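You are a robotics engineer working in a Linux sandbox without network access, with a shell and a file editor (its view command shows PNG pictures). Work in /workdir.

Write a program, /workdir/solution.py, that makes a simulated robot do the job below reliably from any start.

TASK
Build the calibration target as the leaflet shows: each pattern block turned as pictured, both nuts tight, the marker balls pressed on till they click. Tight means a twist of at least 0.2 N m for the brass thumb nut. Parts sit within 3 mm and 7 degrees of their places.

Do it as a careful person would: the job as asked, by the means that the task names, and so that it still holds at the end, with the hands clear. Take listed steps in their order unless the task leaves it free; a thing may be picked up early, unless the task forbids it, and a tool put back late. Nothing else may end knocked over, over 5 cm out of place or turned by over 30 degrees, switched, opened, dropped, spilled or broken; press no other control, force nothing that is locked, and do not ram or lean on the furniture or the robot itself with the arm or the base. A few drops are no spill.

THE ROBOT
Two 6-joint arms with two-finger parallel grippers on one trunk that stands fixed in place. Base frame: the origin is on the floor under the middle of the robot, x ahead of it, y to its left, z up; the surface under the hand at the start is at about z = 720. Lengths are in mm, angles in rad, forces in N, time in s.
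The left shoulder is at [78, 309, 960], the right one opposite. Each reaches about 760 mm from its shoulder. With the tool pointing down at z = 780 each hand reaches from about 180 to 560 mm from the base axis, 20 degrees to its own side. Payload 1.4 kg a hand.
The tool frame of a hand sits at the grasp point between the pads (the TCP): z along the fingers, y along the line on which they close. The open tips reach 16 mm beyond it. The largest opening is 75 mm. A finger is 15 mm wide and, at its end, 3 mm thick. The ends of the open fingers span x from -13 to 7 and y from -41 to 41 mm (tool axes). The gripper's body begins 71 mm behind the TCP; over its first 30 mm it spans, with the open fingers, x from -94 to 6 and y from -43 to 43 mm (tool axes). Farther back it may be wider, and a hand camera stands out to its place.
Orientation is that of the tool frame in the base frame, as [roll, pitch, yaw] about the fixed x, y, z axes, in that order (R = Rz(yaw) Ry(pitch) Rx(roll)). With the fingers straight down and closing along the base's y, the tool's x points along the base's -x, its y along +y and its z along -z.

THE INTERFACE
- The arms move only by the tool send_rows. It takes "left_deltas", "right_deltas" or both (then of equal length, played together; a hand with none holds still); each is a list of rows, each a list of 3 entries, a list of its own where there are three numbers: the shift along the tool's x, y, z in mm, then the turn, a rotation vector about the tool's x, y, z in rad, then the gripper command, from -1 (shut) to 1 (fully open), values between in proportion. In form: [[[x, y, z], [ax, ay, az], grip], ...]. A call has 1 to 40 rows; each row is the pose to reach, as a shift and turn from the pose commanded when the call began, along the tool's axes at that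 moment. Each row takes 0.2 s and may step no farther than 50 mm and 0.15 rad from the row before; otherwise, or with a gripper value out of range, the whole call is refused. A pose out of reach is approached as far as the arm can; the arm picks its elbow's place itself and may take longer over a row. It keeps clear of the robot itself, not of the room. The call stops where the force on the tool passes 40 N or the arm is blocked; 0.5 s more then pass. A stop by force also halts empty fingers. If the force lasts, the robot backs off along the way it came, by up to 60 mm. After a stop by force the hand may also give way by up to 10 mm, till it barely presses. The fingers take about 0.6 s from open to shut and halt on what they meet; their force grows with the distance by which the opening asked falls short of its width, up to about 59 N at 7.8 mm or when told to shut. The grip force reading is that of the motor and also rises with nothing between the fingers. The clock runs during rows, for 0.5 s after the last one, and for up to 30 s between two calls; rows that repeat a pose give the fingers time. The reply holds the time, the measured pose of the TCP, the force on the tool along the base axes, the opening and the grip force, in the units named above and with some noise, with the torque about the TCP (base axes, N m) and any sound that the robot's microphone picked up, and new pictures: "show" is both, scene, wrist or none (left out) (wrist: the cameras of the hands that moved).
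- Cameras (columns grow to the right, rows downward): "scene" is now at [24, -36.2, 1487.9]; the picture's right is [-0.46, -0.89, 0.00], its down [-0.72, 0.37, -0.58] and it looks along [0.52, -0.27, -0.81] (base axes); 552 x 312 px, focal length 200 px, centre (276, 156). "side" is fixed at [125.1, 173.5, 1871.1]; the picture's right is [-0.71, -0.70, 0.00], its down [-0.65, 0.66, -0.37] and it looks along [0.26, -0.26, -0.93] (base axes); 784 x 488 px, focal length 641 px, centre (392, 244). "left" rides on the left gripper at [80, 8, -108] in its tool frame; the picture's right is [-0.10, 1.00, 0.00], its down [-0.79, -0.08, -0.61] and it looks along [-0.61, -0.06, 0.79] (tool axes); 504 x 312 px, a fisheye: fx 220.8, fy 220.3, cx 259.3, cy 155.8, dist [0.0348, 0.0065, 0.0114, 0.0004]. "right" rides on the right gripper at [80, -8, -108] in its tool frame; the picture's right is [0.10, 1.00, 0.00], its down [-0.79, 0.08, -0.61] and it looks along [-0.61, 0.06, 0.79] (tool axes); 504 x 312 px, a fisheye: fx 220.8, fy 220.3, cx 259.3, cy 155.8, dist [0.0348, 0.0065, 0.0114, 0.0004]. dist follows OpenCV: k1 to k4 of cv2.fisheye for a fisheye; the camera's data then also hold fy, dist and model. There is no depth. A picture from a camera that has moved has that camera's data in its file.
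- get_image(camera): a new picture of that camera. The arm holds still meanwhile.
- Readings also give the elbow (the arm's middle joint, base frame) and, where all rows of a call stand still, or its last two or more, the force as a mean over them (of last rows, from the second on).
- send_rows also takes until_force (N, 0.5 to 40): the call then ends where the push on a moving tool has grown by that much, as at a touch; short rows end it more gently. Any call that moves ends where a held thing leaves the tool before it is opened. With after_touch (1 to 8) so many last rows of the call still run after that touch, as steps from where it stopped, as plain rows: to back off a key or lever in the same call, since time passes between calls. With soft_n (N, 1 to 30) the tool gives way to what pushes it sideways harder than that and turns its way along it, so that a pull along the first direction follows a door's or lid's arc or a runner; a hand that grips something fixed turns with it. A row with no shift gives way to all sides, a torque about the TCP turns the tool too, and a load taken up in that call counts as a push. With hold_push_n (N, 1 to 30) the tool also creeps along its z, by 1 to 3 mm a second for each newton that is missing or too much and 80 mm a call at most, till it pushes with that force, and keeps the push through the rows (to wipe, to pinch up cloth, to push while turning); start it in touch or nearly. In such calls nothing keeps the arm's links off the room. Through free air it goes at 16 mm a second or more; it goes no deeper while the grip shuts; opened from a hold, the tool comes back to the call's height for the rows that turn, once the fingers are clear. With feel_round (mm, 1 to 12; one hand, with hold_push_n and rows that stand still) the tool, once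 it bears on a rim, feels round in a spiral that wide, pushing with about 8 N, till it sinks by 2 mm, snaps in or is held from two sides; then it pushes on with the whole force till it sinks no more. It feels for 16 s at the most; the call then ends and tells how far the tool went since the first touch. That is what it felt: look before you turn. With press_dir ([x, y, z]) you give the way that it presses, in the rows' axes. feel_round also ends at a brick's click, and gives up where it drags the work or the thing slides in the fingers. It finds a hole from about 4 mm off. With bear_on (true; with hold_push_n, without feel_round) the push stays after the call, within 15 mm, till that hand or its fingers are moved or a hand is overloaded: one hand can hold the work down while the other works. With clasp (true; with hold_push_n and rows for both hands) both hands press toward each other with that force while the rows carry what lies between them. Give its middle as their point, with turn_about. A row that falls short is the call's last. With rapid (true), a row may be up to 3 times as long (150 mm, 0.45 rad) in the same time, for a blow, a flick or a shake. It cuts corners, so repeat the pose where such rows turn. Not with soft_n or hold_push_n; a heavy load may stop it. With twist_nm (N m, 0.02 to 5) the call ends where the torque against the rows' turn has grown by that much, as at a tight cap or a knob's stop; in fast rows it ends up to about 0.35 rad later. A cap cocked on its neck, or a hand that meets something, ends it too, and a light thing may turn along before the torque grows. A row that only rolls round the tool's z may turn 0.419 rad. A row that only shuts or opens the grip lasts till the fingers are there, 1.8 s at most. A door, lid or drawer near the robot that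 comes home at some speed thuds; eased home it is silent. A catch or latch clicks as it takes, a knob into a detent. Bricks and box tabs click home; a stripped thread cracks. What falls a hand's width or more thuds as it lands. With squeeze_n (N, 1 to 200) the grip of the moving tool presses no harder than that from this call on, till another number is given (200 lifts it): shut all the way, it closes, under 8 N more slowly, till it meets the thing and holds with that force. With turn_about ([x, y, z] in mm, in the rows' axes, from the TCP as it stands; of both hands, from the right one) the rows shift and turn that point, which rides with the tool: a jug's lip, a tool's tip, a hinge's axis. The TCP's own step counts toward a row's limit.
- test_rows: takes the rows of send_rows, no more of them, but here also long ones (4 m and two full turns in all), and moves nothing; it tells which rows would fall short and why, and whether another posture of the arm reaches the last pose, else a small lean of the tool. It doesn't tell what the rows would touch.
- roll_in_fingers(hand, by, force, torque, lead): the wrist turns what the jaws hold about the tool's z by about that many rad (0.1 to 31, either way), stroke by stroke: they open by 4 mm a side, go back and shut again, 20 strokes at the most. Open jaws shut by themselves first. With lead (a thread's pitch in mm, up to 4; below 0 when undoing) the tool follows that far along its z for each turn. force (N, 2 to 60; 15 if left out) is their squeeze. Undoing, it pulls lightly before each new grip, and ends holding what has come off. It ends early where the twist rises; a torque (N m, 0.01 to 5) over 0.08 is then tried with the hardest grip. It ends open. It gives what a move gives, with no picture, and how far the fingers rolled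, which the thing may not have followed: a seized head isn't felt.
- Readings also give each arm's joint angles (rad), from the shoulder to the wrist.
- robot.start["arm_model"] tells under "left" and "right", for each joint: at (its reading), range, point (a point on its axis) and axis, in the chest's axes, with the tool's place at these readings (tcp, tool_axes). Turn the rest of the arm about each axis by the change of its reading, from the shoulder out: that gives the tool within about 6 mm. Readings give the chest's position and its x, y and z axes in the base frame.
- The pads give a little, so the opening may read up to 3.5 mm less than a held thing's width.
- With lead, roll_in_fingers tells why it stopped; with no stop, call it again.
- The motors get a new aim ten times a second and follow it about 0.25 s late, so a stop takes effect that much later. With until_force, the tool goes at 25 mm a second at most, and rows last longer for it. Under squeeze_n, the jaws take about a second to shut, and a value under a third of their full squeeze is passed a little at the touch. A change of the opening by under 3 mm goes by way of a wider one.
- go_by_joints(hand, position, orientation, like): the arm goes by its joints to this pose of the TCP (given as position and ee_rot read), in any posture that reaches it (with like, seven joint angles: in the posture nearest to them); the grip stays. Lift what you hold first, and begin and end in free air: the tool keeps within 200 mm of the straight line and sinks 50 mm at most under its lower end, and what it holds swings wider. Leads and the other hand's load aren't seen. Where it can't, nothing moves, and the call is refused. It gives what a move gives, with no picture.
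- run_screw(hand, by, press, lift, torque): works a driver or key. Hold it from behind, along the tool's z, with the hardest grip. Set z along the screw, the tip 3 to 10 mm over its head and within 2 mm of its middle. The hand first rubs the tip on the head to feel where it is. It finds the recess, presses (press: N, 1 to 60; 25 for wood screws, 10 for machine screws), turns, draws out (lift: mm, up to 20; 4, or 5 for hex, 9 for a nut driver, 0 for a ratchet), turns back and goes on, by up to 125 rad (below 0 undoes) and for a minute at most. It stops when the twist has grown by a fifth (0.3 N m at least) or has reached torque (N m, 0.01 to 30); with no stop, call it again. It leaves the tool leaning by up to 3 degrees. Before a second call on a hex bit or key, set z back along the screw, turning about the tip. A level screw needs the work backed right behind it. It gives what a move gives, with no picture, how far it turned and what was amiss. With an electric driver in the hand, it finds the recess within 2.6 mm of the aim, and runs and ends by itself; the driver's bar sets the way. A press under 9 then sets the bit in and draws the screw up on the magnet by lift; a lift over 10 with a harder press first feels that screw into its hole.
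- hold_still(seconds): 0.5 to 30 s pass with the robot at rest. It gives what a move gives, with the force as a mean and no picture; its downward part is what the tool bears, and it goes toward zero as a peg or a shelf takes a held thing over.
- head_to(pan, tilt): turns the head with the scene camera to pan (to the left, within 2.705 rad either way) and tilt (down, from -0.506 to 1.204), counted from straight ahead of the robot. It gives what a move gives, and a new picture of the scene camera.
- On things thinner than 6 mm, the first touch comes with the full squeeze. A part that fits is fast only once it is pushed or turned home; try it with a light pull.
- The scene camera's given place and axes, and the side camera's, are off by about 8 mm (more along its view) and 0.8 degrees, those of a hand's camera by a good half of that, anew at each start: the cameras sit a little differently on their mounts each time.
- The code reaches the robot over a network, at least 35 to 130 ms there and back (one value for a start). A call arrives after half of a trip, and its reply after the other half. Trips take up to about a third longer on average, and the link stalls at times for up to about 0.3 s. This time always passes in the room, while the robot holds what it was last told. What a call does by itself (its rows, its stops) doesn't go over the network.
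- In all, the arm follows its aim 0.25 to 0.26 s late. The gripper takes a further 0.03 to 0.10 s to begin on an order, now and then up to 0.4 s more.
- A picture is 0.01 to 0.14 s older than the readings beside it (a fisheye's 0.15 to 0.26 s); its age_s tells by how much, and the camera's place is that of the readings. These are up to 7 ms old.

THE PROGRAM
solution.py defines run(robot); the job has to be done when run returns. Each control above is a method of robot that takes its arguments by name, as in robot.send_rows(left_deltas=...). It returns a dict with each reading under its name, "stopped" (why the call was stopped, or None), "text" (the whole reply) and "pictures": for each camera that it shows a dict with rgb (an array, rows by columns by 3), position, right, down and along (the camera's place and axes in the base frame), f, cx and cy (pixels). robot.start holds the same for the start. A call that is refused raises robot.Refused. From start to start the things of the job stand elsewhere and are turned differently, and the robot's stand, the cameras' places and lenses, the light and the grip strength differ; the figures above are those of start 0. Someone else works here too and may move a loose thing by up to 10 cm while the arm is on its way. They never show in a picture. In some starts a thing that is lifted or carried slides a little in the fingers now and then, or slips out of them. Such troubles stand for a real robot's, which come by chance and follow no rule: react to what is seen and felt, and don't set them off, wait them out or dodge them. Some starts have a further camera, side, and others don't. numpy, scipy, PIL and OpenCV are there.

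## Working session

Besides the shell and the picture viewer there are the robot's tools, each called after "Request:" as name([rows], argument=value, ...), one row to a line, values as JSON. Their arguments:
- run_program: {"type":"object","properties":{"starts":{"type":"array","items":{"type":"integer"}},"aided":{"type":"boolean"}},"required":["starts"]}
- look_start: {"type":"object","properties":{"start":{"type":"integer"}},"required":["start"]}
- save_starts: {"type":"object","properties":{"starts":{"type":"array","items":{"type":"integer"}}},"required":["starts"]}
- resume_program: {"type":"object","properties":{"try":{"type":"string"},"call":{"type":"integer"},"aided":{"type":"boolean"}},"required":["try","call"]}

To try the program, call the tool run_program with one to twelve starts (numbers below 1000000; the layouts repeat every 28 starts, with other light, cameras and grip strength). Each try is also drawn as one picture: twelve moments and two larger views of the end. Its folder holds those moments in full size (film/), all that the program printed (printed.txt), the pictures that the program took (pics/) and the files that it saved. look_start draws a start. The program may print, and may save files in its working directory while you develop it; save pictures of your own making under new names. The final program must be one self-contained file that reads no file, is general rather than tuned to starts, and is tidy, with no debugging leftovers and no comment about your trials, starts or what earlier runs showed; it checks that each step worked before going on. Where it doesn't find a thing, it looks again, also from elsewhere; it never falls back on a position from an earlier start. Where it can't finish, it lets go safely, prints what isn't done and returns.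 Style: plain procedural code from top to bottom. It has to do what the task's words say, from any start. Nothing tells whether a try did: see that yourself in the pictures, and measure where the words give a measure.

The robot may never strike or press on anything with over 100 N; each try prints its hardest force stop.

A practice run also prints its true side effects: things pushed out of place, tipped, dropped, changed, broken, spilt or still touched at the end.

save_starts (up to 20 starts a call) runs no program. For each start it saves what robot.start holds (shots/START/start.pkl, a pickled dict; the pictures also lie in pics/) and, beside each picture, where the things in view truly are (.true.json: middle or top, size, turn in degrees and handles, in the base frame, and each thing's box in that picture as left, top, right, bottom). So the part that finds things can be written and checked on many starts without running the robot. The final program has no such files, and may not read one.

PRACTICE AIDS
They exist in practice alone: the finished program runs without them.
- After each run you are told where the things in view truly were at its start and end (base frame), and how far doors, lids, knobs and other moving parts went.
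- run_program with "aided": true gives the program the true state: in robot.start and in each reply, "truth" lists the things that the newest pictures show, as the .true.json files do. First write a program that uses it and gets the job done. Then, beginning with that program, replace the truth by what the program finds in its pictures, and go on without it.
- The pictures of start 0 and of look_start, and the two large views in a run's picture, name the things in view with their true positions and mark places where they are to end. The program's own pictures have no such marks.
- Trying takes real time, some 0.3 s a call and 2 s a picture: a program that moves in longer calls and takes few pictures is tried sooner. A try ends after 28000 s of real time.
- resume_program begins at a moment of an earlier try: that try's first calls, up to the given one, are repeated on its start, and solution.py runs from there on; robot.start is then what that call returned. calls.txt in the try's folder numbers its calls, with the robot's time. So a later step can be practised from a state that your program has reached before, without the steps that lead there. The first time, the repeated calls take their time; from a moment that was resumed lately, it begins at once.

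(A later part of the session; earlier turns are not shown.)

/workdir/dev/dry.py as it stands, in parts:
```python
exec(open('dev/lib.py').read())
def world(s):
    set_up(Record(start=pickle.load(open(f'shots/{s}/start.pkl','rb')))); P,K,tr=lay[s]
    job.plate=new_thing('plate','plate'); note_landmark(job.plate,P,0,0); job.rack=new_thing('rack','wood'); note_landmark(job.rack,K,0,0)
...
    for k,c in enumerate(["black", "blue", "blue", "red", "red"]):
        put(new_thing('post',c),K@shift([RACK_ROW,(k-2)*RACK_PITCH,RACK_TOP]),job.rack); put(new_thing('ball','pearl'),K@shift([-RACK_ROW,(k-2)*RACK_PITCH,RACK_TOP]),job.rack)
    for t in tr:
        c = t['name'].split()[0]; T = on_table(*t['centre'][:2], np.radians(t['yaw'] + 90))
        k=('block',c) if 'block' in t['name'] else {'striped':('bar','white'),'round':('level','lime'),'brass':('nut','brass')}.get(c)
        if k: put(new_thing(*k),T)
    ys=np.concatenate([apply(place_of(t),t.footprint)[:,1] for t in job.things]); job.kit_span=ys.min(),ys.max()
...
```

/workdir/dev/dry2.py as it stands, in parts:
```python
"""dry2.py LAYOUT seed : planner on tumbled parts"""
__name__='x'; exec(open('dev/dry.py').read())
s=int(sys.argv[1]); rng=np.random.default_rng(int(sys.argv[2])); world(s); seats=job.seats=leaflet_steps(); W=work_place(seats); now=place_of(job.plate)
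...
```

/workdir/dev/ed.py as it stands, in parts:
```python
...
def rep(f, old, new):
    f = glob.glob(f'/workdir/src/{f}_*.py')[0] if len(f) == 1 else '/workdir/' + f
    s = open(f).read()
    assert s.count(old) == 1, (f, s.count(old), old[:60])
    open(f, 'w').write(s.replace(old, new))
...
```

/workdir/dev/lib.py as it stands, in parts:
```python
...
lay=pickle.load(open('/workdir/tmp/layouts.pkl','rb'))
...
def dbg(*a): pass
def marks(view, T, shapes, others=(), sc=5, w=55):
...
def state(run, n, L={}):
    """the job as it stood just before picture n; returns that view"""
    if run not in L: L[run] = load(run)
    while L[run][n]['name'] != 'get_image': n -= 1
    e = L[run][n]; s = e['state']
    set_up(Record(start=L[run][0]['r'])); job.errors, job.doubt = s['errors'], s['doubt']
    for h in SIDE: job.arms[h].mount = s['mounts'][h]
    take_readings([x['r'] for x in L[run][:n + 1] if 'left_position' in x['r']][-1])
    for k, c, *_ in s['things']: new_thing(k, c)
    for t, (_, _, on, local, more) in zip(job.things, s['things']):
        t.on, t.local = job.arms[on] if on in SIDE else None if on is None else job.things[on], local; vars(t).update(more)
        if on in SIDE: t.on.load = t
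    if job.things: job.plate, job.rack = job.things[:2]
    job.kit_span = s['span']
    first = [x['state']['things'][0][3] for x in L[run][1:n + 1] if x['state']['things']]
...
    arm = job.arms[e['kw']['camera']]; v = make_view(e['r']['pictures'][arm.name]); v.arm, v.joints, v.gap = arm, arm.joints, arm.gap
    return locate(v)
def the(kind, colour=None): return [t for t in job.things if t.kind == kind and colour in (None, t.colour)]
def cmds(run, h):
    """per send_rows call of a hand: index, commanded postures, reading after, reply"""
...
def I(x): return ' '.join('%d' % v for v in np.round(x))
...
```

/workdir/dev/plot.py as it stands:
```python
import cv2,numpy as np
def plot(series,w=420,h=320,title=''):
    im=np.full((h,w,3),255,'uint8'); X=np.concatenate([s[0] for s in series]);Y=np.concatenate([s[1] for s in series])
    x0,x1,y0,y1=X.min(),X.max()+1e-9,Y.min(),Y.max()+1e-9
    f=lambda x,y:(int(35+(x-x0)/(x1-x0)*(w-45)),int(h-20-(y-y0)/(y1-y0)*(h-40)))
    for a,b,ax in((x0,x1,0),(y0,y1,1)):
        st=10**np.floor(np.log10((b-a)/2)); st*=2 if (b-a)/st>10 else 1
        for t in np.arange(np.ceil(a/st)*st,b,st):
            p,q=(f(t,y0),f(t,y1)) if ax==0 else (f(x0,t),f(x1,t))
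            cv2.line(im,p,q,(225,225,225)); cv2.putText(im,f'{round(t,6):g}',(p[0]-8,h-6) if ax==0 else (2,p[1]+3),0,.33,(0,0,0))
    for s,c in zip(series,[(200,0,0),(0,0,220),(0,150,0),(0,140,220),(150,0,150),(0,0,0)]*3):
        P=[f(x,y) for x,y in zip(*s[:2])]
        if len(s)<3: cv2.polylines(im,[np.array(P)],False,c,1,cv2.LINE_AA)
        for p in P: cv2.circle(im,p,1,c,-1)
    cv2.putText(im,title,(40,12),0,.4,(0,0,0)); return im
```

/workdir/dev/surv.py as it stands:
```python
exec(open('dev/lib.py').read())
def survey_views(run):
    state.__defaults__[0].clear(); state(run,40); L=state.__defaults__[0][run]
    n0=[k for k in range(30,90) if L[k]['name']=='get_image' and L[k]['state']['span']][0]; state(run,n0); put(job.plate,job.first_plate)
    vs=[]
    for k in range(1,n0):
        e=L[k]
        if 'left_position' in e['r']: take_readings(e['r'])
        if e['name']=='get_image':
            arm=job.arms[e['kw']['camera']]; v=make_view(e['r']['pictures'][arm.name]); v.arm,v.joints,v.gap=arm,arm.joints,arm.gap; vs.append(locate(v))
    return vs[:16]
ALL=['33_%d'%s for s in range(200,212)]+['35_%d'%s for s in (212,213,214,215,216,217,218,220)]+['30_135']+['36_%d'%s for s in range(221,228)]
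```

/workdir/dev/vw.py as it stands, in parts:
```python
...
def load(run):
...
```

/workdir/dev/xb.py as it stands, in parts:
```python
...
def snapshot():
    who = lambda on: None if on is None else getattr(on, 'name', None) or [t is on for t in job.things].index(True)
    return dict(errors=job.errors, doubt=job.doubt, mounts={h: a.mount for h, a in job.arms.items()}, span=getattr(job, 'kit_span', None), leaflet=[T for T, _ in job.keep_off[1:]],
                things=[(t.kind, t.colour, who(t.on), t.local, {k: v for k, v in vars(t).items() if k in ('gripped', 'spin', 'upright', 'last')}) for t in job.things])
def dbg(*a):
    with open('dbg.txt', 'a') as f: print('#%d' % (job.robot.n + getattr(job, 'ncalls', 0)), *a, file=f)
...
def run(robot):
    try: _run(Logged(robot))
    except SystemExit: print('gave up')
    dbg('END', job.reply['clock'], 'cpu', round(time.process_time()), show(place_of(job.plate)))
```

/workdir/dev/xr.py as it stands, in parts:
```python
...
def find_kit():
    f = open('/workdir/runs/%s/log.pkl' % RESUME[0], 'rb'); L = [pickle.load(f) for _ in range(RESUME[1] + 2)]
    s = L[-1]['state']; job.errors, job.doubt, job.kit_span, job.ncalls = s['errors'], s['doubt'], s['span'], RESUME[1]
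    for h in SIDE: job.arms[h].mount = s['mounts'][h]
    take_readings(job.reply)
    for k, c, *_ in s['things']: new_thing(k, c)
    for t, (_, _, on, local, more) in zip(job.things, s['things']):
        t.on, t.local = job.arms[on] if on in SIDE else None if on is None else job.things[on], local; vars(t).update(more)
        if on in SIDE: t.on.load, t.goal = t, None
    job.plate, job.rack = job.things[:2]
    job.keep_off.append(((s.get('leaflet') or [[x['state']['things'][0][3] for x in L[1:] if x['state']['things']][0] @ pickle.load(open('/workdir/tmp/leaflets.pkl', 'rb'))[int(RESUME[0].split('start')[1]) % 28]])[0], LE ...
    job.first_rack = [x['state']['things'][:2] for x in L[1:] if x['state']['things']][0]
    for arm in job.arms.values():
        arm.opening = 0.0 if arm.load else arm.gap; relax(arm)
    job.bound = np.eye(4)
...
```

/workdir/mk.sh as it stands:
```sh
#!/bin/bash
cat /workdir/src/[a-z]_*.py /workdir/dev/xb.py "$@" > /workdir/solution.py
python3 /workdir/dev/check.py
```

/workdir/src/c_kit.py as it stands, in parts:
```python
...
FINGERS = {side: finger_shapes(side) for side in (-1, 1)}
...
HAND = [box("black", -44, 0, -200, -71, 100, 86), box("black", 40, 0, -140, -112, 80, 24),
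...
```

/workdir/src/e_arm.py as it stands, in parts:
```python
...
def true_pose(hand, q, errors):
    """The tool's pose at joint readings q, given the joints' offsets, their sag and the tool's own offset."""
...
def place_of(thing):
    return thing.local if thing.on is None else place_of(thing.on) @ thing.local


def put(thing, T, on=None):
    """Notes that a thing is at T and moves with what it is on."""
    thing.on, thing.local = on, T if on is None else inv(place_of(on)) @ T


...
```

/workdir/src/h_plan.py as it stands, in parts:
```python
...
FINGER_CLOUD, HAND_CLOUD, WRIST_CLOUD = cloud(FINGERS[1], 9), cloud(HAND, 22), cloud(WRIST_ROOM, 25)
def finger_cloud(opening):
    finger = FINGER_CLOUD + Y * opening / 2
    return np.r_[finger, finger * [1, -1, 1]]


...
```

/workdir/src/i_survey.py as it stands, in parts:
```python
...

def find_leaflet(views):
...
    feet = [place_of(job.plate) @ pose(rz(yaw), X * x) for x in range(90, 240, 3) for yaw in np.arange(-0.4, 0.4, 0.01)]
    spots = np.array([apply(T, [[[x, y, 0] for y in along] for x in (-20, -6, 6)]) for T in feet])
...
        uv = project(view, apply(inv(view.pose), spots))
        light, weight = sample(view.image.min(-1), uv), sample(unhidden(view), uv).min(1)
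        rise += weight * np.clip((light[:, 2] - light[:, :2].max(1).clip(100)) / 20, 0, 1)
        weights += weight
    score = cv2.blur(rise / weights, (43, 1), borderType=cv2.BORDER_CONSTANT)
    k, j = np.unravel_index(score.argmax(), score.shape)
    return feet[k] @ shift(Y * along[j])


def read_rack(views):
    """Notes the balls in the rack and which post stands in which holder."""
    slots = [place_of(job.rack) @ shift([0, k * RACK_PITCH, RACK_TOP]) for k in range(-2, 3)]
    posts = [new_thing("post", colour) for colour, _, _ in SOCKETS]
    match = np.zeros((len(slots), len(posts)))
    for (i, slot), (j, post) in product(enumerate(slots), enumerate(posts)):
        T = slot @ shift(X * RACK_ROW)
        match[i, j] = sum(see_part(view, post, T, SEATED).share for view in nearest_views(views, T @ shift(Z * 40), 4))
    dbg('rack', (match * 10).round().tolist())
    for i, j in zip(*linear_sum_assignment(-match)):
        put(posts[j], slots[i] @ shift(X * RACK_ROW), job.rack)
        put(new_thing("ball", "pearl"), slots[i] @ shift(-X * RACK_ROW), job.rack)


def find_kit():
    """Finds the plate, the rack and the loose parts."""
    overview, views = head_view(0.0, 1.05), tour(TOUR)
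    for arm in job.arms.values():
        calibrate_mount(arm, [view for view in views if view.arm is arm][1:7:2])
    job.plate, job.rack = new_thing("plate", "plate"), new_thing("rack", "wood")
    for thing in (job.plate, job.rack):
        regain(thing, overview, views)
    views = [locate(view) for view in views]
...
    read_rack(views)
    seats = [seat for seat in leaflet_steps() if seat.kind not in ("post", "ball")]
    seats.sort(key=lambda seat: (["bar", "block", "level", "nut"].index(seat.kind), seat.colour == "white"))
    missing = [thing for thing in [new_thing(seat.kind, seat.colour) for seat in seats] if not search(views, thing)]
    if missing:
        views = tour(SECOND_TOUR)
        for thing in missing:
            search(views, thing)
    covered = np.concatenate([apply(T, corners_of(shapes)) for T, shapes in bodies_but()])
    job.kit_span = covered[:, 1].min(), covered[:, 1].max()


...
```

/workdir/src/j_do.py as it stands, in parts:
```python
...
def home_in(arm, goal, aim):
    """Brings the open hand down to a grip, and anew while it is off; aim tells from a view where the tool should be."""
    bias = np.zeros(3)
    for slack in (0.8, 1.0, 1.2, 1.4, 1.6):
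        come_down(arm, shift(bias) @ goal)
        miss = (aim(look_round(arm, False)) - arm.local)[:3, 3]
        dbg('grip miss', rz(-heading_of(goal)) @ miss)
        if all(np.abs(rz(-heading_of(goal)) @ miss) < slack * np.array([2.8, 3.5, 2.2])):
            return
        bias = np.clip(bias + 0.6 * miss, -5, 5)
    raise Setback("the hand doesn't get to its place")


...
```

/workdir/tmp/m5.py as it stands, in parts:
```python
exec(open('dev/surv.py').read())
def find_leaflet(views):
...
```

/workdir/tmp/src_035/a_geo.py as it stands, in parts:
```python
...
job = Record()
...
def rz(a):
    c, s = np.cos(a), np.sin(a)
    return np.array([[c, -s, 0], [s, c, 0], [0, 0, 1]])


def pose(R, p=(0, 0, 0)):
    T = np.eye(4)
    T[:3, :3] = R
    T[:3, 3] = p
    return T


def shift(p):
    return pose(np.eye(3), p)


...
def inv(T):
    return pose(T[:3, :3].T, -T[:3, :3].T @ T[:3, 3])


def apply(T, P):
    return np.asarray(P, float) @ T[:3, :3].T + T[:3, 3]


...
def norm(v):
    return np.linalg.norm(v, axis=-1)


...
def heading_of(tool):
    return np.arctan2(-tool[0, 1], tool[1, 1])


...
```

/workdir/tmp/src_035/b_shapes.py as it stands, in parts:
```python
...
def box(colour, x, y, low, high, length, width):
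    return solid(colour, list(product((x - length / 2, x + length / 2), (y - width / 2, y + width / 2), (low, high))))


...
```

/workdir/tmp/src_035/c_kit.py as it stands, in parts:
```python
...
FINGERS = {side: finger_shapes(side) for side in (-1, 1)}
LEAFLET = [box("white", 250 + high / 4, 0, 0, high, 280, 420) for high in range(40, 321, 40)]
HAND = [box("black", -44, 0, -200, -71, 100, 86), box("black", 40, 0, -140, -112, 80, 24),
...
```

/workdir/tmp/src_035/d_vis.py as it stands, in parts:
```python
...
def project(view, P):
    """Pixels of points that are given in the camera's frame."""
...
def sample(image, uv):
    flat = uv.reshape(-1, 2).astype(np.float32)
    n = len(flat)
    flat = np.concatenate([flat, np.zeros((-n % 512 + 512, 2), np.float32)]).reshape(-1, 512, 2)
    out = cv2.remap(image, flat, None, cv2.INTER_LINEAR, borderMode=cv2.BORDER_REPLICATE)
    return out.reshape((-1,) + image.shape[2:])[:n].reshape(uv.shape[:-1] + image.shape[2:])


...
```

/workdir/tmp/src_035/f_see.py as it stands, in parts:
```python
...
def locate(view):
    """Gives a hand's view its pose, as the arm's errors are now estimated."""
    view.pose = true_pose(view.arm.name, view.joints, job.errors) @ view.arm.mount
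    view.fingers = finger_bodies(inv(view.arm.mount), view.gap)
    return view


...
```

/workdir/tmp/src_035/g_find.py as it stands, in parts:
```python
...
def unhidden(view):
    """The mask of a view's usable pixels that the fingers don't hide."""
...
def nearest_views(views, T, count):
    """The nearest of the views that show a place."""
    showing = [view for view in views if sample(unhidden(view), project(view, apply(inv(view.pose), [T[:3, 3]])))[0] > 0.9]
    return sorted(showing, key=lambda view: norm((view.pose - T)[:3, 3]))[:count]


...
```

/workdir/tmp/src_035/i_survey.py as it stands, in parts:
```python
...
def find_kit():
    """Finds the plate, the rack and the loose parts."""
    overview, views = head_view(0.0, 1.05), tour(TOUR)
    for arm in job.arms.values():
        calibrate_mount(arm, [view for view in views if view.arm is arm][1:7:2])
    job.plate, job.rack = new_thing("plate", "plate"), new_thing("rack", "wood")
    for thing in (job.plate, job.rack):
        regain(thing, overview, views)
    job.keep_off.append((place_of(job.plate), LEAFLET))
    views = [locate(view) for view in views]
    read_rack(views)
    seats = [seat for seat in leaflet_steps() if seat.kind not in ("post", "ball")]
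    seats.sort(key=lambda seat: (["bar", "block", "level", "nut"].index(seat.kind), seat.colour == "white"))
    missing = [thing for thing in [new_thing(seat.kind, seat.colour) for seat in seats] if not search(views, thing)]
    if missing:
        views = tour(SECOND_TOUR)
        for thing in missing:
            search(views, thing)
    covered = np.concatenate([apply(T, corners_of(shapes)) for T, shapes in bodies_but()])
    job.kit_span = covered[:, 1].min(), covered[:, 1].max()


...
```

View /workdir/tmp/v.png

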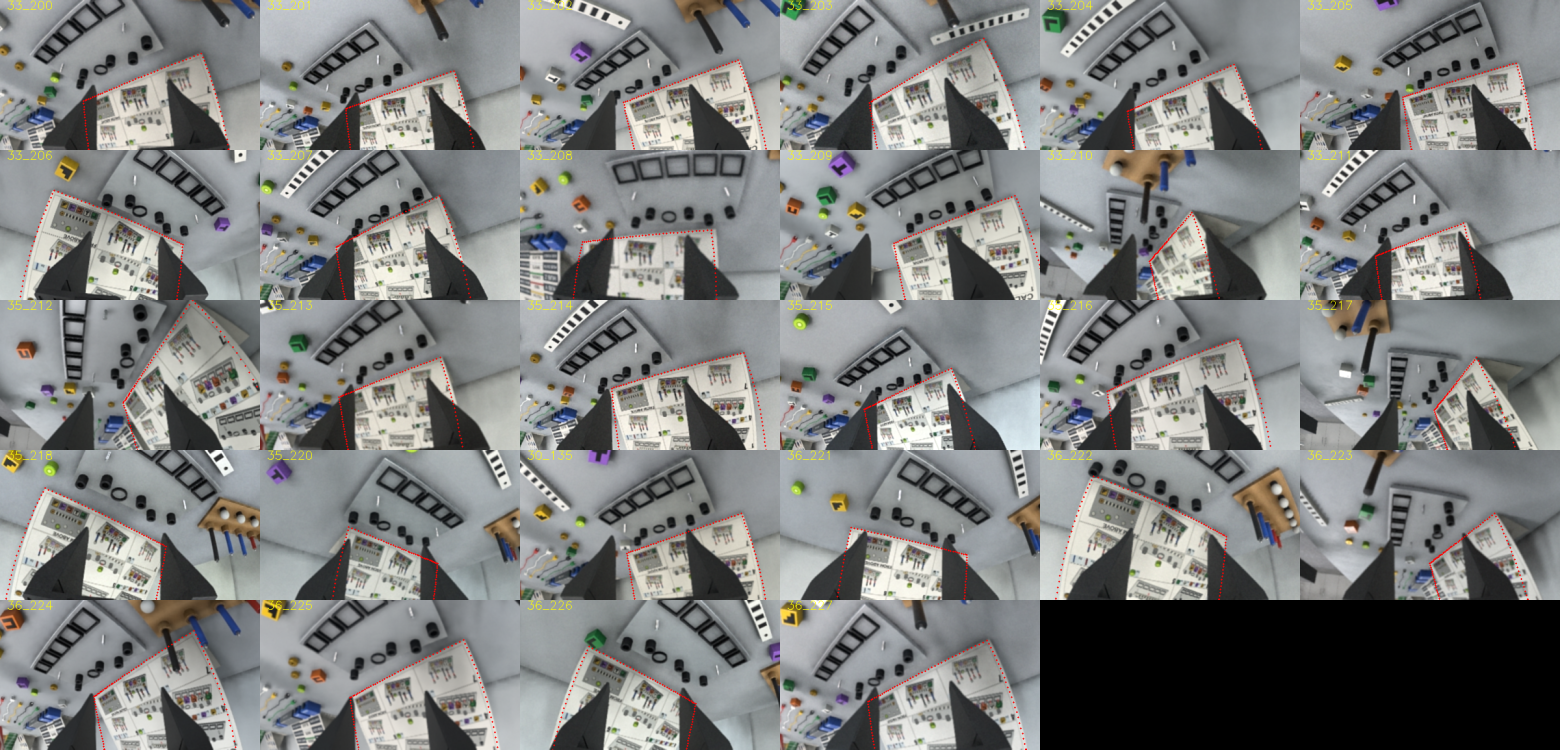

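```bash
cd /workdir && export OMP_NUM_THREADS=1 OPENBLAS_NUM_THREADS=1 && cat > tmp/e.py <<'E'
exec(open('dev/ed.py').read())
rep('c','''LEAFLET = [box("white", 250 + high / 4, 0, 0, high, 280, 420) for high in range(40, 321, 40)]''','''LEAFLET = [box("white", 132 + high / 4, 0, 0, high, 280, 440) for high in range(20, 321, 20)]''')
rep('i','''def read_rack(''','''def find_leaflet(views):
    """The foot of the leaflet that stands behind the plate: the straight edge at which the grey table turns white."""
    along, rise, weights = np.arange(-450, 451, 10), 0, 0.5
    feet = [place_of(job.plate) @ pose(rz(yaw), X * x) for x in range(90, 240, 3) for yaw in np.arange(-0.4, 0.4, 0.01)]
    spots = np.array([apply(T, [[[x, y, 0] for y in along] for x in (-20, -6, 6)]) for T in feet])
    for view in nearest_views(views, place_of(job.plate) @ shift(X * 160), 6):
        uv = project(view, apply(inv(view.pose), spots))
        light, weight = sample(view.image.min(-1), uv), sample(unhidden(view), uv).min(1)
        rise += weight * np.clip((light[:, 2] - light[:, :2].max(1).clip(100)) / 20, 0, 1)
        weights += weight
    score = cv2.blur(rise / weights, (43, 1), borderType=cv2.BORDER_CONSTANT)
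    k, j = np.unravel_index(score.argmax(), score.shape)
    return feet[k] @ shift(Y * along[j])


def read_rack(''')
rep('i','''    job.keep_off.append((place_of(job.plate), LEAFLET))
    views = [locate(view) for view in views]
''','''    views = [locate(view) for view in views]
    job.keep_off.append((find_leaflet(views), LEAFLET))
''')
rep('dev/xb.py',"span=getattr(job, 'kit_span', None),","span=getattr(job, 'kit_span', None), leaflet=[T for T, _ in job.keep_off[1:]],")
rep('dev/lib.py',"    if first: job.keep_off.append((first[0], LEAFLET))","    if first: job.first_plate = first[0]; job.keep_off.append(((s.get('leaflet') or [first[0] @ leaflets[int(run.split('_')[1]) % 28]])[0], LEAFLET))")
rep('dev/lib.py',"def dbg(*a): pass","leaflets=pickle.load(open('/workdir/tmp/leaflets.pkl','rb'))\ndef dbg(*a): pass")
rep('dev/surv.py',"put(job.plate,job.keep_off.pop()[0])","put(job.plate,job.first_plate)")
rep('dev/dry.py',"job.keep_off.append((P,LEAFLET))","job.keep_off.append((P@leaflets[s%28],LEAFLET))")
rep('dev/xr.py',"job.keep_off.append(([x['state']['things'][0][3] for x in L[1:] if x['state']['things']][0], LEAFLET))","job.keep_off.append(((s.get('leaflet') or [[x['state']['things'][0][3] for x in L[1:] if x['state']['things']][0] @ pickle.load(open('/workdir/tmp/leaflets.pkl', 'rb'))[int(RESUME[0].split('start')[1]) % 28]])[0], LEAFLET))")
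E
python3 tmp/e.py; ./mk.sh
for a in "221 190 206" "226 199 214" "226 372 387" "227 253 269" "228 140 156" "221 339 352"; do set -- $a; echo $a; awk -v a=$2 -v b=$3 '{n=substr($1,2)+0} n>=a && n<b' runs/036_start$1/dbg.txt | grep -E "grip miss" | sed 's/  */ /g; s/grip miss//' | tr '\n' ' '; echo; done; python3 dev/ov.py 1 3 36_221:196 36_221:204 36_227:261 36_227:267 36_221:343 36_221:351
```

```text
unused ['finger_shapes', 'os', 'sys']
attributes never set {'choice', 'uniform', 'keep', 'default_rng'}
221 190 206
#197  [ 2.9 3. -7.7] #199  [ 2.1 -0.2 -6.8] #201  [ 0.3 -1.5 -6.8] #203  [ 0.4 -1.2 -6.9] #205  [ 0.1 -1.2 -6.9] 
226 199 214
#205  [-0.8 1. -3.7] #207  [ 0.3 1.2 -4.2] #209  [-0.4 -1.2 -5.7] #211  [-0.4 1. -5. ] #213  [-0.8 0.9 -5.2] 
226 372 387
#378  [ 0.7 -1.3 -17.3] #380  [ 1.5 -2.8 -17.8] #382  [ 1.5 -2.8 -18. ] #384  [ 0.7 3.2 -10.8] #386  [-0.4 0.6 -9.6] 
227 253 269
#260  [ 2.3 0.2 -9. ] #262  [-2.3 -2.6 -7.2] #264  [ 1.3 1. -8.7] #266  [ 0.2 -0.9 -8. ] #268  [ 1. 0.2 -9.1] 
228 140 156
#147  [ 1. -0. -8.7] #149  [-0.9 3. -6.5] #151  [-0.7 1.3 -7.6] #153  [ 0.3 0.1 -8.2] #155  [ 1.1 -0.1 -9.2] 
221 339 352
```

View /workdir/tmp/v.png

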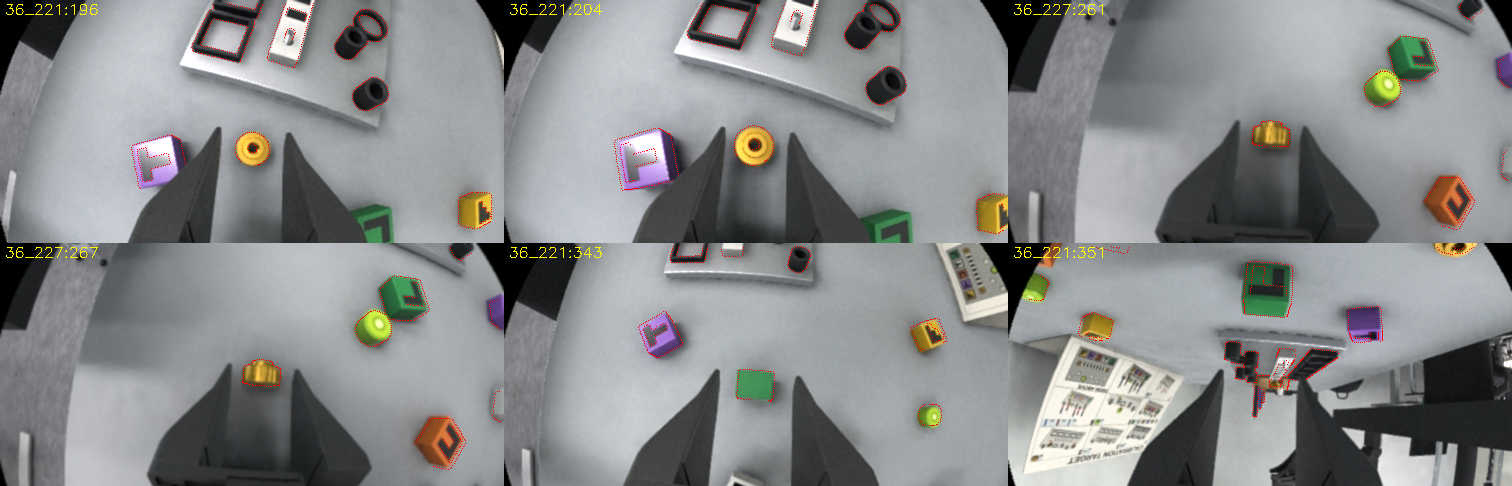

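```bash
cd /workdir && export OMP_NUM_THREADS=1 OPENBLAS_NUM_THREADS=1 && cat > tmp/m6.py <<'E'
exec(open('dev/lib.py').read())
for run,a,b,kind in [('36_221',191,200,'nut'),('36_227',254,263,'nut'),('36_226',373,381,'nut'),('36_221',340,353,'block')]:
    print(run)
    state.__defaults__[0].clear(); v=state(run,b); h=v.arm.name
    for i,Q,q,r in cmds(run,h):
        if a<=i<=b:
            state(run,i+1); T=true_pose(h,q,job.errors); C=true_pose(h,Q[-1],job.errors)
            t=min([t for t in the(kind) if t.local is not None],key=lambda t:norm((place_of(t)-T)[:3,3]))
            F=apply(T,finger_cloud(r[h+'_finger_gap'])); H=apply(T,HAND_CLOUD)
            print(i,len(Q),'tcp',T[:3,3].round(1),'cmd-',(C-T)[:3,3].round(1),'lowest finger %.1f hand %.0f'%(F[:,2].min(),H[:,2].min()),'part z %.1f'%apply(place_of(t),t.shapes[0].centre)[2],'F',I(r[h+'_wrist_force']),'q',q.round(2), r['stopped'] and 'STOP')
E
python3 tmp/m6.py; ls runs/036_start221/film | head -20
```

```text
36_221
192 26 tcp [ 424.5 -164.5  802.6] cmd- [-0.8  2.  -2.7] lowest finger 786.7 hand 795 part z 725.1 F -2 -1 2 q [ 0.02  0.84  1.68  0.78  0.69 -1.27] None
194 11 tcp [ 422.6 -162.   767. ] cmd- [ 1.   1.8 -2. ] lowest finger 751.0 hand 759 part z 725.1 F -2 -1 1 q [ 0.02  0.94  1.68  0.7   0.7  -1.27] None
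196 11 tcp [ 420.8 -160.2  745.1] cmd- [ -1.2  -1.  -13.1] lowest finger 729.2 hand 734 part z 725.3 F -2 -1 6 q [ 0.02  1.01  1.66  0.65  0.72 -1.26] None
198 11 tcp [ 424.1 -160.5  744.2] cmd- [ -2.4  -1.9 -16.8] lowest finger 728.4 hand 734 part z 725.3 F -4 1 8 q [ 0.02  1.02  1.65  0.65  0.71 -1.26] None
200 11 tcp [ 425.8 -161.9  744.2] cmd- [ -4.   -1.8 -17.2] lowest finger 728.4 hand 733 part z 725.3 F -3 -1 8 q [ 0.02  1.02  1.64  0.66  0.72 -1.26] None
36_227
254 40 tcp [ 282.4 -447.1  810.1] cmd- [-0.4  2.  -3.5] lowest finger 794.3 hand 802 part z 756.9 F 0 1 2 q [-0.91  0.86  1.67  1.18  0.41 -0.53] None
255 2 tcp [ 282.4 -447.   810.1] cmd- [-0.4  1.9 -3.5] lowest finger 794.3 hand 802 part z 732.4 F 0 0 1 q [-0.91  0.86  1.67  1.18  0.41 -0.53] None
257 11 tcp [ 282.1 -444.4  775. ] cmd- [-0.2  0.3 -4.2] lowest finger 759.2 hand 767 part z 732.4 F -1 1 1 q [-0.89  0.96  1.66  1.1   0.4  -0.51] None
259 12 tcp [ 282.1 -441.1  748.2] cmd- [ -1.9   1.6 -12.7] lowest finger 732.1 hand 737 part z 731.6 F -1 0 5 q [-0.88  1.05  1.62  1.07  0.4  -0.51] None
261 12 tcp [ 285.2 -445.9  746.4] cmd- [ -4.8   5.1 -15.9] lowest finger 730.4 hand 737 part z 731.6 F 1 -1 8 q [-0.88  1.06  1.6   1.07  0.39 -0.51] None
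263 12 tcp [ 281.1 -442.4  747.9] cmd- [ -2.4   2.8 -17.4] lowest finger 731.9 hand 737 part z 731.6 F -2 0 9 q [-0.89  1.05  1.62  1.07  0.4  -0.5 ] None
36_226
373 37 tcp [ 512.9 -334.8  809. ] cmd- [-0.3 -0.8 -1.7] lowest finger 793.1 hand 801 part z 732.4 F 1 0 0 q [-0.35  1.19  0.94  1.29  0.72 -1.16] None
375 10 tcp [ 512.  -333.3  776.5] cmd- [-2.2  2.2 -6.7] lowest finger 760.3 hand 769 part z 732.4 F 1 0 1 q [-0.35  1.25  0.96  1.21  0.71 -1.14] None
377 12 tcp [ 511.6 -329.7  756.6] cmd- [ -4.9   1.9 -23.8] lowest finger 740.5 hand 746 part z 731.7 F -5 2 7 q [-0.34  1.33  0.89  1.23  0.73 -1.14] None
379 11 tcp [ 513.4 -328.9  757. ] cmd- [ -7.6   0.7 -29.2] lowest finger 741.1 hand 745 part z 731.7 F -3 1 8 q [-0.34  1.34  0.87  1.24  0.74 -1.14] None
381 11 tcp [ 513.2 -329.6  757.2] cmd- [ -9.1   0.5 -29.4] lowest finger 741.5 hand 746 part z 731.7 F 1 -1 8 q [-0.35  1.33  0.9   1.21  0.74 -1.14] None
36_221
340 40 tcp [ 458.8 -251.5  815.6] cmd- [ 0.4 -0.8 -1.2] lowest finger 799.7 hand 807 part z 735.7 F -2 1 1 q [-0.2   0.86  1.58  0.87  0.69 -1.26] None
342 40 tcp [ 498.6 -270.5  771.5] cmd- [-1.   0.7 -4.1] lowest finger 746.6 hand 754 part z 735.7 F -8 2 2 q [-0.2   1.37  0.76  1.49  0.59 -1.38] None
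343 40 tcp [ 574.9 -275.8  750.6] cmd- [-69.6   4.8 -94.8] lowest finger 731.6 hand 743 part z 732.0 F -3 -2 25 q [-0.19  1.62  0.27  1.4   0.65 -1.45] None
344 40 tcp [ 577.8 -275.6  757.1] cmd- [-129.9   15.4 -176.6] lowest finger 738.7 hand 747 part z 732.0 F -1 0 3 q [-0.2   1.59  0.31  1.38  0.68 -1.44] STOP
346 11 tcp [ 597.6 -282.6  827.9] cmd- [-17.5   4.3  -1.7] lowest finger 811.5 hand 822 part z 732.0 F 0 0 0 q [-0.2   1.45  0.3   1.4   0.69 -1.44] None
347 40 tcp [ 458.4 -253.3  814.6] cmd- [-0.   3.3  5. ] lowest finger 798.7 hand 803 part z 735.7 F 6 -2 -2 q [-0.09  0.72  1.62  0.89  0.83  1.72] None
348 6 tcp [ 457.4 -253.1  814.8] cmd- [0.4 3.5 4.9] lowest finger 799.2 hand 804 part z 735.7 F 4 -1 -2 q [-0.09  0.71  1.63  0.89  0.83  1.74] None
350 40 tcp [ 453.7 -252.2  796.1] cmd- [-1.8  0.  -2.7] lowest finger 768.0 hand 775 part z 735.7 F 1 0 2 q [-0.12  0.5   2.35 -0.25  0.92  1.76] None
351 40 tcp [ 452.  -253.4  776.2] cmd- [-22.1  -4.1 -49.1] lowest finger 738.3 hand 747 part z 735.7 F 0 -3 18 q [-0.19  1.03  2.54 -1.62  1.1   1.69] None
352 18 tcp [ 452.  -246.4  779.4] cmd- [ -50.7   -4.4 -140.7] lowest finger 738.5 hand 745 part z 735.7 F 0 0 2 q [-0.21  1.07  2.47 -1.58  1.25  1.79] STOP
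00_0s.png
01_38s.png
02_68s.png
03_169s.png
04_236s.png
05_342s.png
06_431s.png
07_652s.png
08_859s.png
09_1238s.png
10_1447s.png
11_1614s.png
```

```bash
cd /workdir && for a in "221 190 200" "227 253 263" "228 140 150" "226 199 208" "221 339 342" ; do set -- $a; echo $a; awk -v a=$2 -v b=$3 '{n=substr($1,2)+0} n>a && n<b' runs/036_start$1/dbg.txt | grep -v "0.00/0" | sed 's/  */ /g' | cut -c1-80 | head -14; done
```

```text
221 190 200
#193 plate 0.98/390 [429.7 16.4 717.9 -0.2 0.3 0.1] 
#193 nut 1.00/52 [ 0.1 2.2 0.2 0. -0. 0. ]
#193 block 1.00/20 [ 0.6 2.5 0. -0. -0. -1.8]
#193 block 0.91/93 [ 0.2 2.2 -0.1 -0. 0.1 0.6]
#193 nut 1.00/52 [-0. 0. 0.2 0. -0. 0. ]
#195 plate 0.99/376 [431.1 16.8 718.7 -0.2 0.1 0. ] 
#195 nut 0.86/55 [ 0.8 0.1 0.1 0. -0. 0. ]
#197 plate 0.97/345 [432. 16.7 718.3 -0.2 -0.2 0. ] 
#197 nut 0.83/60 [ 0.3 0.6 0. 0. -0. 0. ]
#197 grip miss [ 2.9 3. -7.7]
#199 plate 0.98/345 [432.2 16.4 717.6 -0.3 -0.2 -0. ] 
#199 nut 0.82/59 [ 0.6 0.5 -0. 0. -0. 0. ]
#199 grip miss [ 2.1 -0.2 -6.8]
227 253 263
#256 nut 0.86/48 [-2.1 2.6 -0.4 0. 0. 1.9]
#256 block 1.00/102 [-0.1 2.2 -1.2 -0.1 0. 0.6]
#256 block 0.99/103 [-1.9 0.3 -2. -0. -0. -1.2]
#256 level 0.95/37 [-1.2 1.6 -0.1 -0. -0. -0. ]
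#256 nut 0.86/48 [ 0. -0. -0.4 0. 0. -0.1]
#258 nut 0.75/50 [ 0.5 1.1 -0.7 0. 0. 0.9]
#260 nut 0.59/47 [ 0.3 0. -0. -0. 0. -0.9]
#260 grip miss [ 2.3 0.2 -9. ]
#262 nut 0.57/47 [ 0.7 -0.2 -0. -0. -0. -0. ]
#262 grip miss [-2.3 -2.6 -7.2]
228 140 150
#143 plate 0.98/420 [442.5 -13.8 722.1 -0.1 0.3 -1.6] 
#143 nut 0.65/37 [-0.9 -3.1 -0. -0. 0. -1.2]
#143 block 0.76/59 [ 0.7 -3.9 0.2 -0. -0. 1.1]
#143 level 0.97/33 [ 0.4 -3.4 0.1 0. -0. -0. ]
#143 nut 0.65/37 [-0. -0. -0.1 -0. 0. -0.1]
#143 nut 0.98/40 [-2. -1.5 -0.1 0. -0. -0. ]
#145 plate 0.96/426 [442. -11.4 720. -0.1 0.5 -1.7] 
#145 nut 0.64/44 [-0.3 0.6 0. -0. 0. -0.3]
#147 plate 0.95/473 [443.2 -9.6 719.4 -0.2 0.4 -1.4] 
#147 nut 0.63/50 [ 2.1 -1. -0. -0. 0. 0.7]
#147 grip miss [ 1. -0. -8.7]
#149 plate 0.95/429 [442.2 -10.5 719.3 -0.1 0.4 -1.6] 
#149 nut 0.61/49 [ 0.9 -0. -0. -0. 0. -0.3]
#149 grip miss [-0.9 3. -6.5]
226 199 208
#201 plate 0.97/540 [439.9 32.1 718.7 -0.2 0.5 1. ] 
#201 nut 0.98/45 [-1.3 -0.5 0.4 -0. -0. -0. ]
#201 block 1.00/114 [-2.7 -0.6 -1.8 -0.1 0.1 0.5]
#201 nut 0.98/45 [ 0. 0. 0.4 -0. -0. -0. ]
#203 plate 0.97/587 [438.7 30. 718.9 -0.2 0.5 0.6] 
#203 nut 0.93/54 [-0.6 -0.7 0.7 -0. -0. -0. ]
#205 plate 0.99/568 [440.3 31.2 719.8 -0.2 0.2 0.8] 
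#205 nut 0.73/52 [ 0.6 -0.5 0. -0. 0. -0. ]
#205 grip miss [-0.8 1. -3.7]
#207 plate 0.98/560 [440.5 31.1 719.9 -0.2 0.2 0.8] 
#207 nut 0.72/48 [ 0.9 -0.7 0. -0. -0. -0. ]
#207 grip miss [ 0.3 1.2 -4.2]
221 339 342
#341 plate 0.98/100 [430.5 13.7 717. -0.3 0.3 -0.2] 
#341 block 0.75/65 [-1.8 0.4 -1.4 0.2 0. -0.1]
#341 block 0.80/70 [-0. 0. -0. 0. 0. -0.1]
#341 block 0.85/67 [-0. 0. -0. 0. 0. -0.]
#341 block 0.77/64 [ 0. 0. -0. 0. 0. -0.]
#341 block 0.85/67 [ 0. -0. -1.4 0.1 0. -0. ]
#341 block 0.93/104 [-0.9 -0.7 -1.6 -0.1 0.1 -0.7]
```

```bash
cd /workdir && export OMP_NUM_THREADS=1 OPENBLAS_NUM_THREADS=1 && cat > tmp/m7.py <<'E'
exec(open('dev/lib.py').read())
for run,a,b,kind in [('36_221',193,204,'nut'),('36_227',256,267,'nut'),('36_228',143,154,'nut'),('36_226',202,212,'nut'),('36_226',374,385,'nut')]:
    print(run)
    state.__defaults__[0].clear(); v=state(run,b); h=v.arm.name
    for i,Q,q,r in cmds(run,h):
        if a<=i<=b:
            T=true_pose(h,q,job.errors); C=true_pose(h,Q[-1],job.errors); R=rz(-heading_of(T))
            print(i,'z %.1f'%T[2,3],'tilt %.1f cmd %.1f cant %.1f'%(np.degrees(np.arctan2(-T[2,0],-T[2,2])),np.degrees(np.arctan2(-C[2,0],-C[2,2])),np.degrees(T[2,1])),'F',(R@r[h+'_wrist_force']).round(1),'M',(R@r[h+'_torque']).round(2),'dq',I((Q[-1]-q)*1e3))
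E
python3 tmp/m7.py; ls runs/036_start221/pics | head -5;  ls runs/036_start227/film
```

```text
36_221
194 z 767.1 tilt -41.0 cmd -41.2 cant -0.3 F [ 0.1 -2.4  1. ] M [-0.01  0.    0.05] dq 3 7 0 -13 6 -6
196 z 745.1 tilt -42.3 cmd -40.8 cant -0.5 F [ 0.9 -2.1  6. ] M [ 0.27 -0.68 -0.3 ] dq 4 22 5 -36 -25 -16
198 z 744.2 tilt -42.1 cmd -40.8 cant -0.1 F [-1.4 -3.6  7.6] M [ 0.25 -0.68 -0.25] dq 1 35 -1 -32 -24 -10
200 z 744.2 tilt -42.3 cmd -40.8 cant 0.1 F [ 0.2 -3.   8.4] M [ 0.3  -0.85 -0.27] dq 2 32 5 -34 -29 -12
202 z 744.3 tilt -42.4 cmd -40.8 cant 0.2 F [ 1.  -1.5  7.8] M [ 0.12 -0.8  -0.14] dq 2 31 9 -36 -30 -13
204 z 744.3 tilt -42.3 cmd -40.8 cant 0.3 F [0.4 1.3 7.6] M [ 0.02 -0.86 -0.02] dq 2 33 5 -27 -31 -5
36_227
257 z 775.0 tilt -40.9 cmd -40.8 cant 0.0 F [-1.5 -1.2  1. ] M [ 0.01  0.05 -0.05] dq 3 12 -4 -7 -5 5
259 z 748.2 tilt -42.0 cmd -41.4 cant -0.8 F [ 0.2 -1.3  5.3] M [-0.04 -0.43  0.02] dq 2 24 9 -42 -7 0
261 z 746.4 tilt -41.3 cmd -41.4 cant -0.5 F [1.4 0.6 7.6] M [-0.15 -0.87  0.13] dq 1 34 18 -48 -5 2
263 z 747.9 tilt -42.1 cmd -41.4 cant -0.7 F [-0.5 -2.   8.7] M [-0.1  -0.77  0.09] dq 5 34 10 -55 -10 -1
265 z 747.2 tilt -41.7 cmd -41.4 cant -0.5 F [ 0.9 -0.9  7.7] M [-0.15 -0.82  0.15] dq 1 36 11 -49 -9 -1
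267 z 748.3 tilt -42.2 cmd -41.4 cant -0.5 F [-1.1 -0.5  7.2] M [-0.1  -0.68  0.02] dq 2 36 8 -54 -15 -1
36_228
144 z 789.1 tilt -41.0 cmd -41.2 cant -0.5 F [2.8 5.8 0.8] M [ 0.02 -0.04  0.01] dq -3 12 -8 3 -8 -5
146 z 762.7 tilt -41.0 cmd -41.2 cant 0.3 F [2.3 4.9 3.3] M [ 0.02 -0.42  0.08] dq 1 26 0 -33 -3 8
148 z 760.5 tilt -40.8 cmd -41.2 cant -0.2 F [2.3 6.  4.4] M [-0.01 -0.45  0.15] dq 1 35 -5 -26 -9 1
150 z 761.5 tilt -41.2 cmd -41.2 cant -0.1 F [2.7 6.2 5.7] M [ 0.01 -0.46  0.15] dq 0 40 -14 -17 -3 -2
152 z 762.2 tilt -41.2 cmd -41.2 cant -0.1 F [2.5 3.6 6.2] M [ 0.04 -0.56  0.07] dq 0 37 -5 -27 -2 2
154 z 763.2 tilt -41.4 cmd -41.2 cant -0.2 F [1.9 7.5 6.4] M [-0.02 -0.53  0.1 ] dq 1 40 -9 -22 0 2
36_226
202 z 766.9 tilt -40.4 cmd -41.2 cant -0.2 F [-0.   2.6  1.5] M [ 0.01 -0.03 -0.03] dq -3 11 -4 -5 -13 -4
204 z 741.7 tilt -40.3 cmd -41.2 cant -0.2 F [0.6 2.6 9.5] M [ 0.08 -0.86 -0.08] dq 3 32 -10 -14 -14 -11
206 z 742.2 tilt -40.8 cmd -41.2 cant 0.2 F [-0.3  0.6  9.6] M [ 0.07 -1.02 -0.04] dq 3 35 -3 -31 -8 -12
208 z 743.7 tilt -41.6 cmd -41.2 cant 0.3 F [-0.3  4.  13.8] M [-0.2  -1.5   0.07] dq -4 42 -1 -55 3 5
210 z 743.0 tilt -41.2 cmd -41.2 cant 0.3 F [ 0.6  4.6 14.4] M [-0.13 -1.52  0.1 ] dq -1 43 0 -51 -2 -3
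212 z 743.2 tilt -41.2 cmd -41.2 cant 0.3 F [ 0.7  2.6 14.1] M [ 0.1  -1.48 -0.12] dq -4 45 -4 -44 -1 -9
36_226
375 z 776.5 tilt -40.5 cmd -40.7 cant 0.9 F [0.4 0.9 1.1] M [-0.02  0.02  0.  ] dq 4 29 -27 20 -5 11
377 z 756.6 tilt -42.1 cmd -40.9 cant -0.8 F [-1.5 -5.2  6.9] M [-0.17 -0.59 -0.04] dq 6 36 14 -52 -24 5
379 z 757.0 tilt -42.5 cmd -40.9 cant -0.5 F [-0.7 -3.2  8.5] M [-0.16 -0.73 -0.05] dq 3 38 30 -67 -32 4
381 z 757.2 tilt -42.5 cmd -40.9 cant -0.0 F [1.  1.3 7.9] M [-0.21 -0.95  0.03] dq 3 46 14 -48 -36 13
383 z 750.0 tilt -42.5 cmd -40.9 cant -0.3 F [-1.  -2.6  6. ] M [-0.01 -0.59 -0.13] dq 4 35 5 -43 -31 -4
385 z 748.8 tilt -42.0 cmd -40.9 cant -0.2 F [ 0.2 -1.   7. ] M [-0.05 -0.73 -0.04] dq 3 39 -2 -30 -24 3
000_left.json
000_left.png
000_right.json
000_right.png
000_scene.json
00_0s.png
01_22s.png
02_68s.png
03_135s.png
04_191s.png
05_269s.png
06_386s.png
07_485s.png
08_622s.png
09_771s.png
10_1067s.png
11_1196s.png
```

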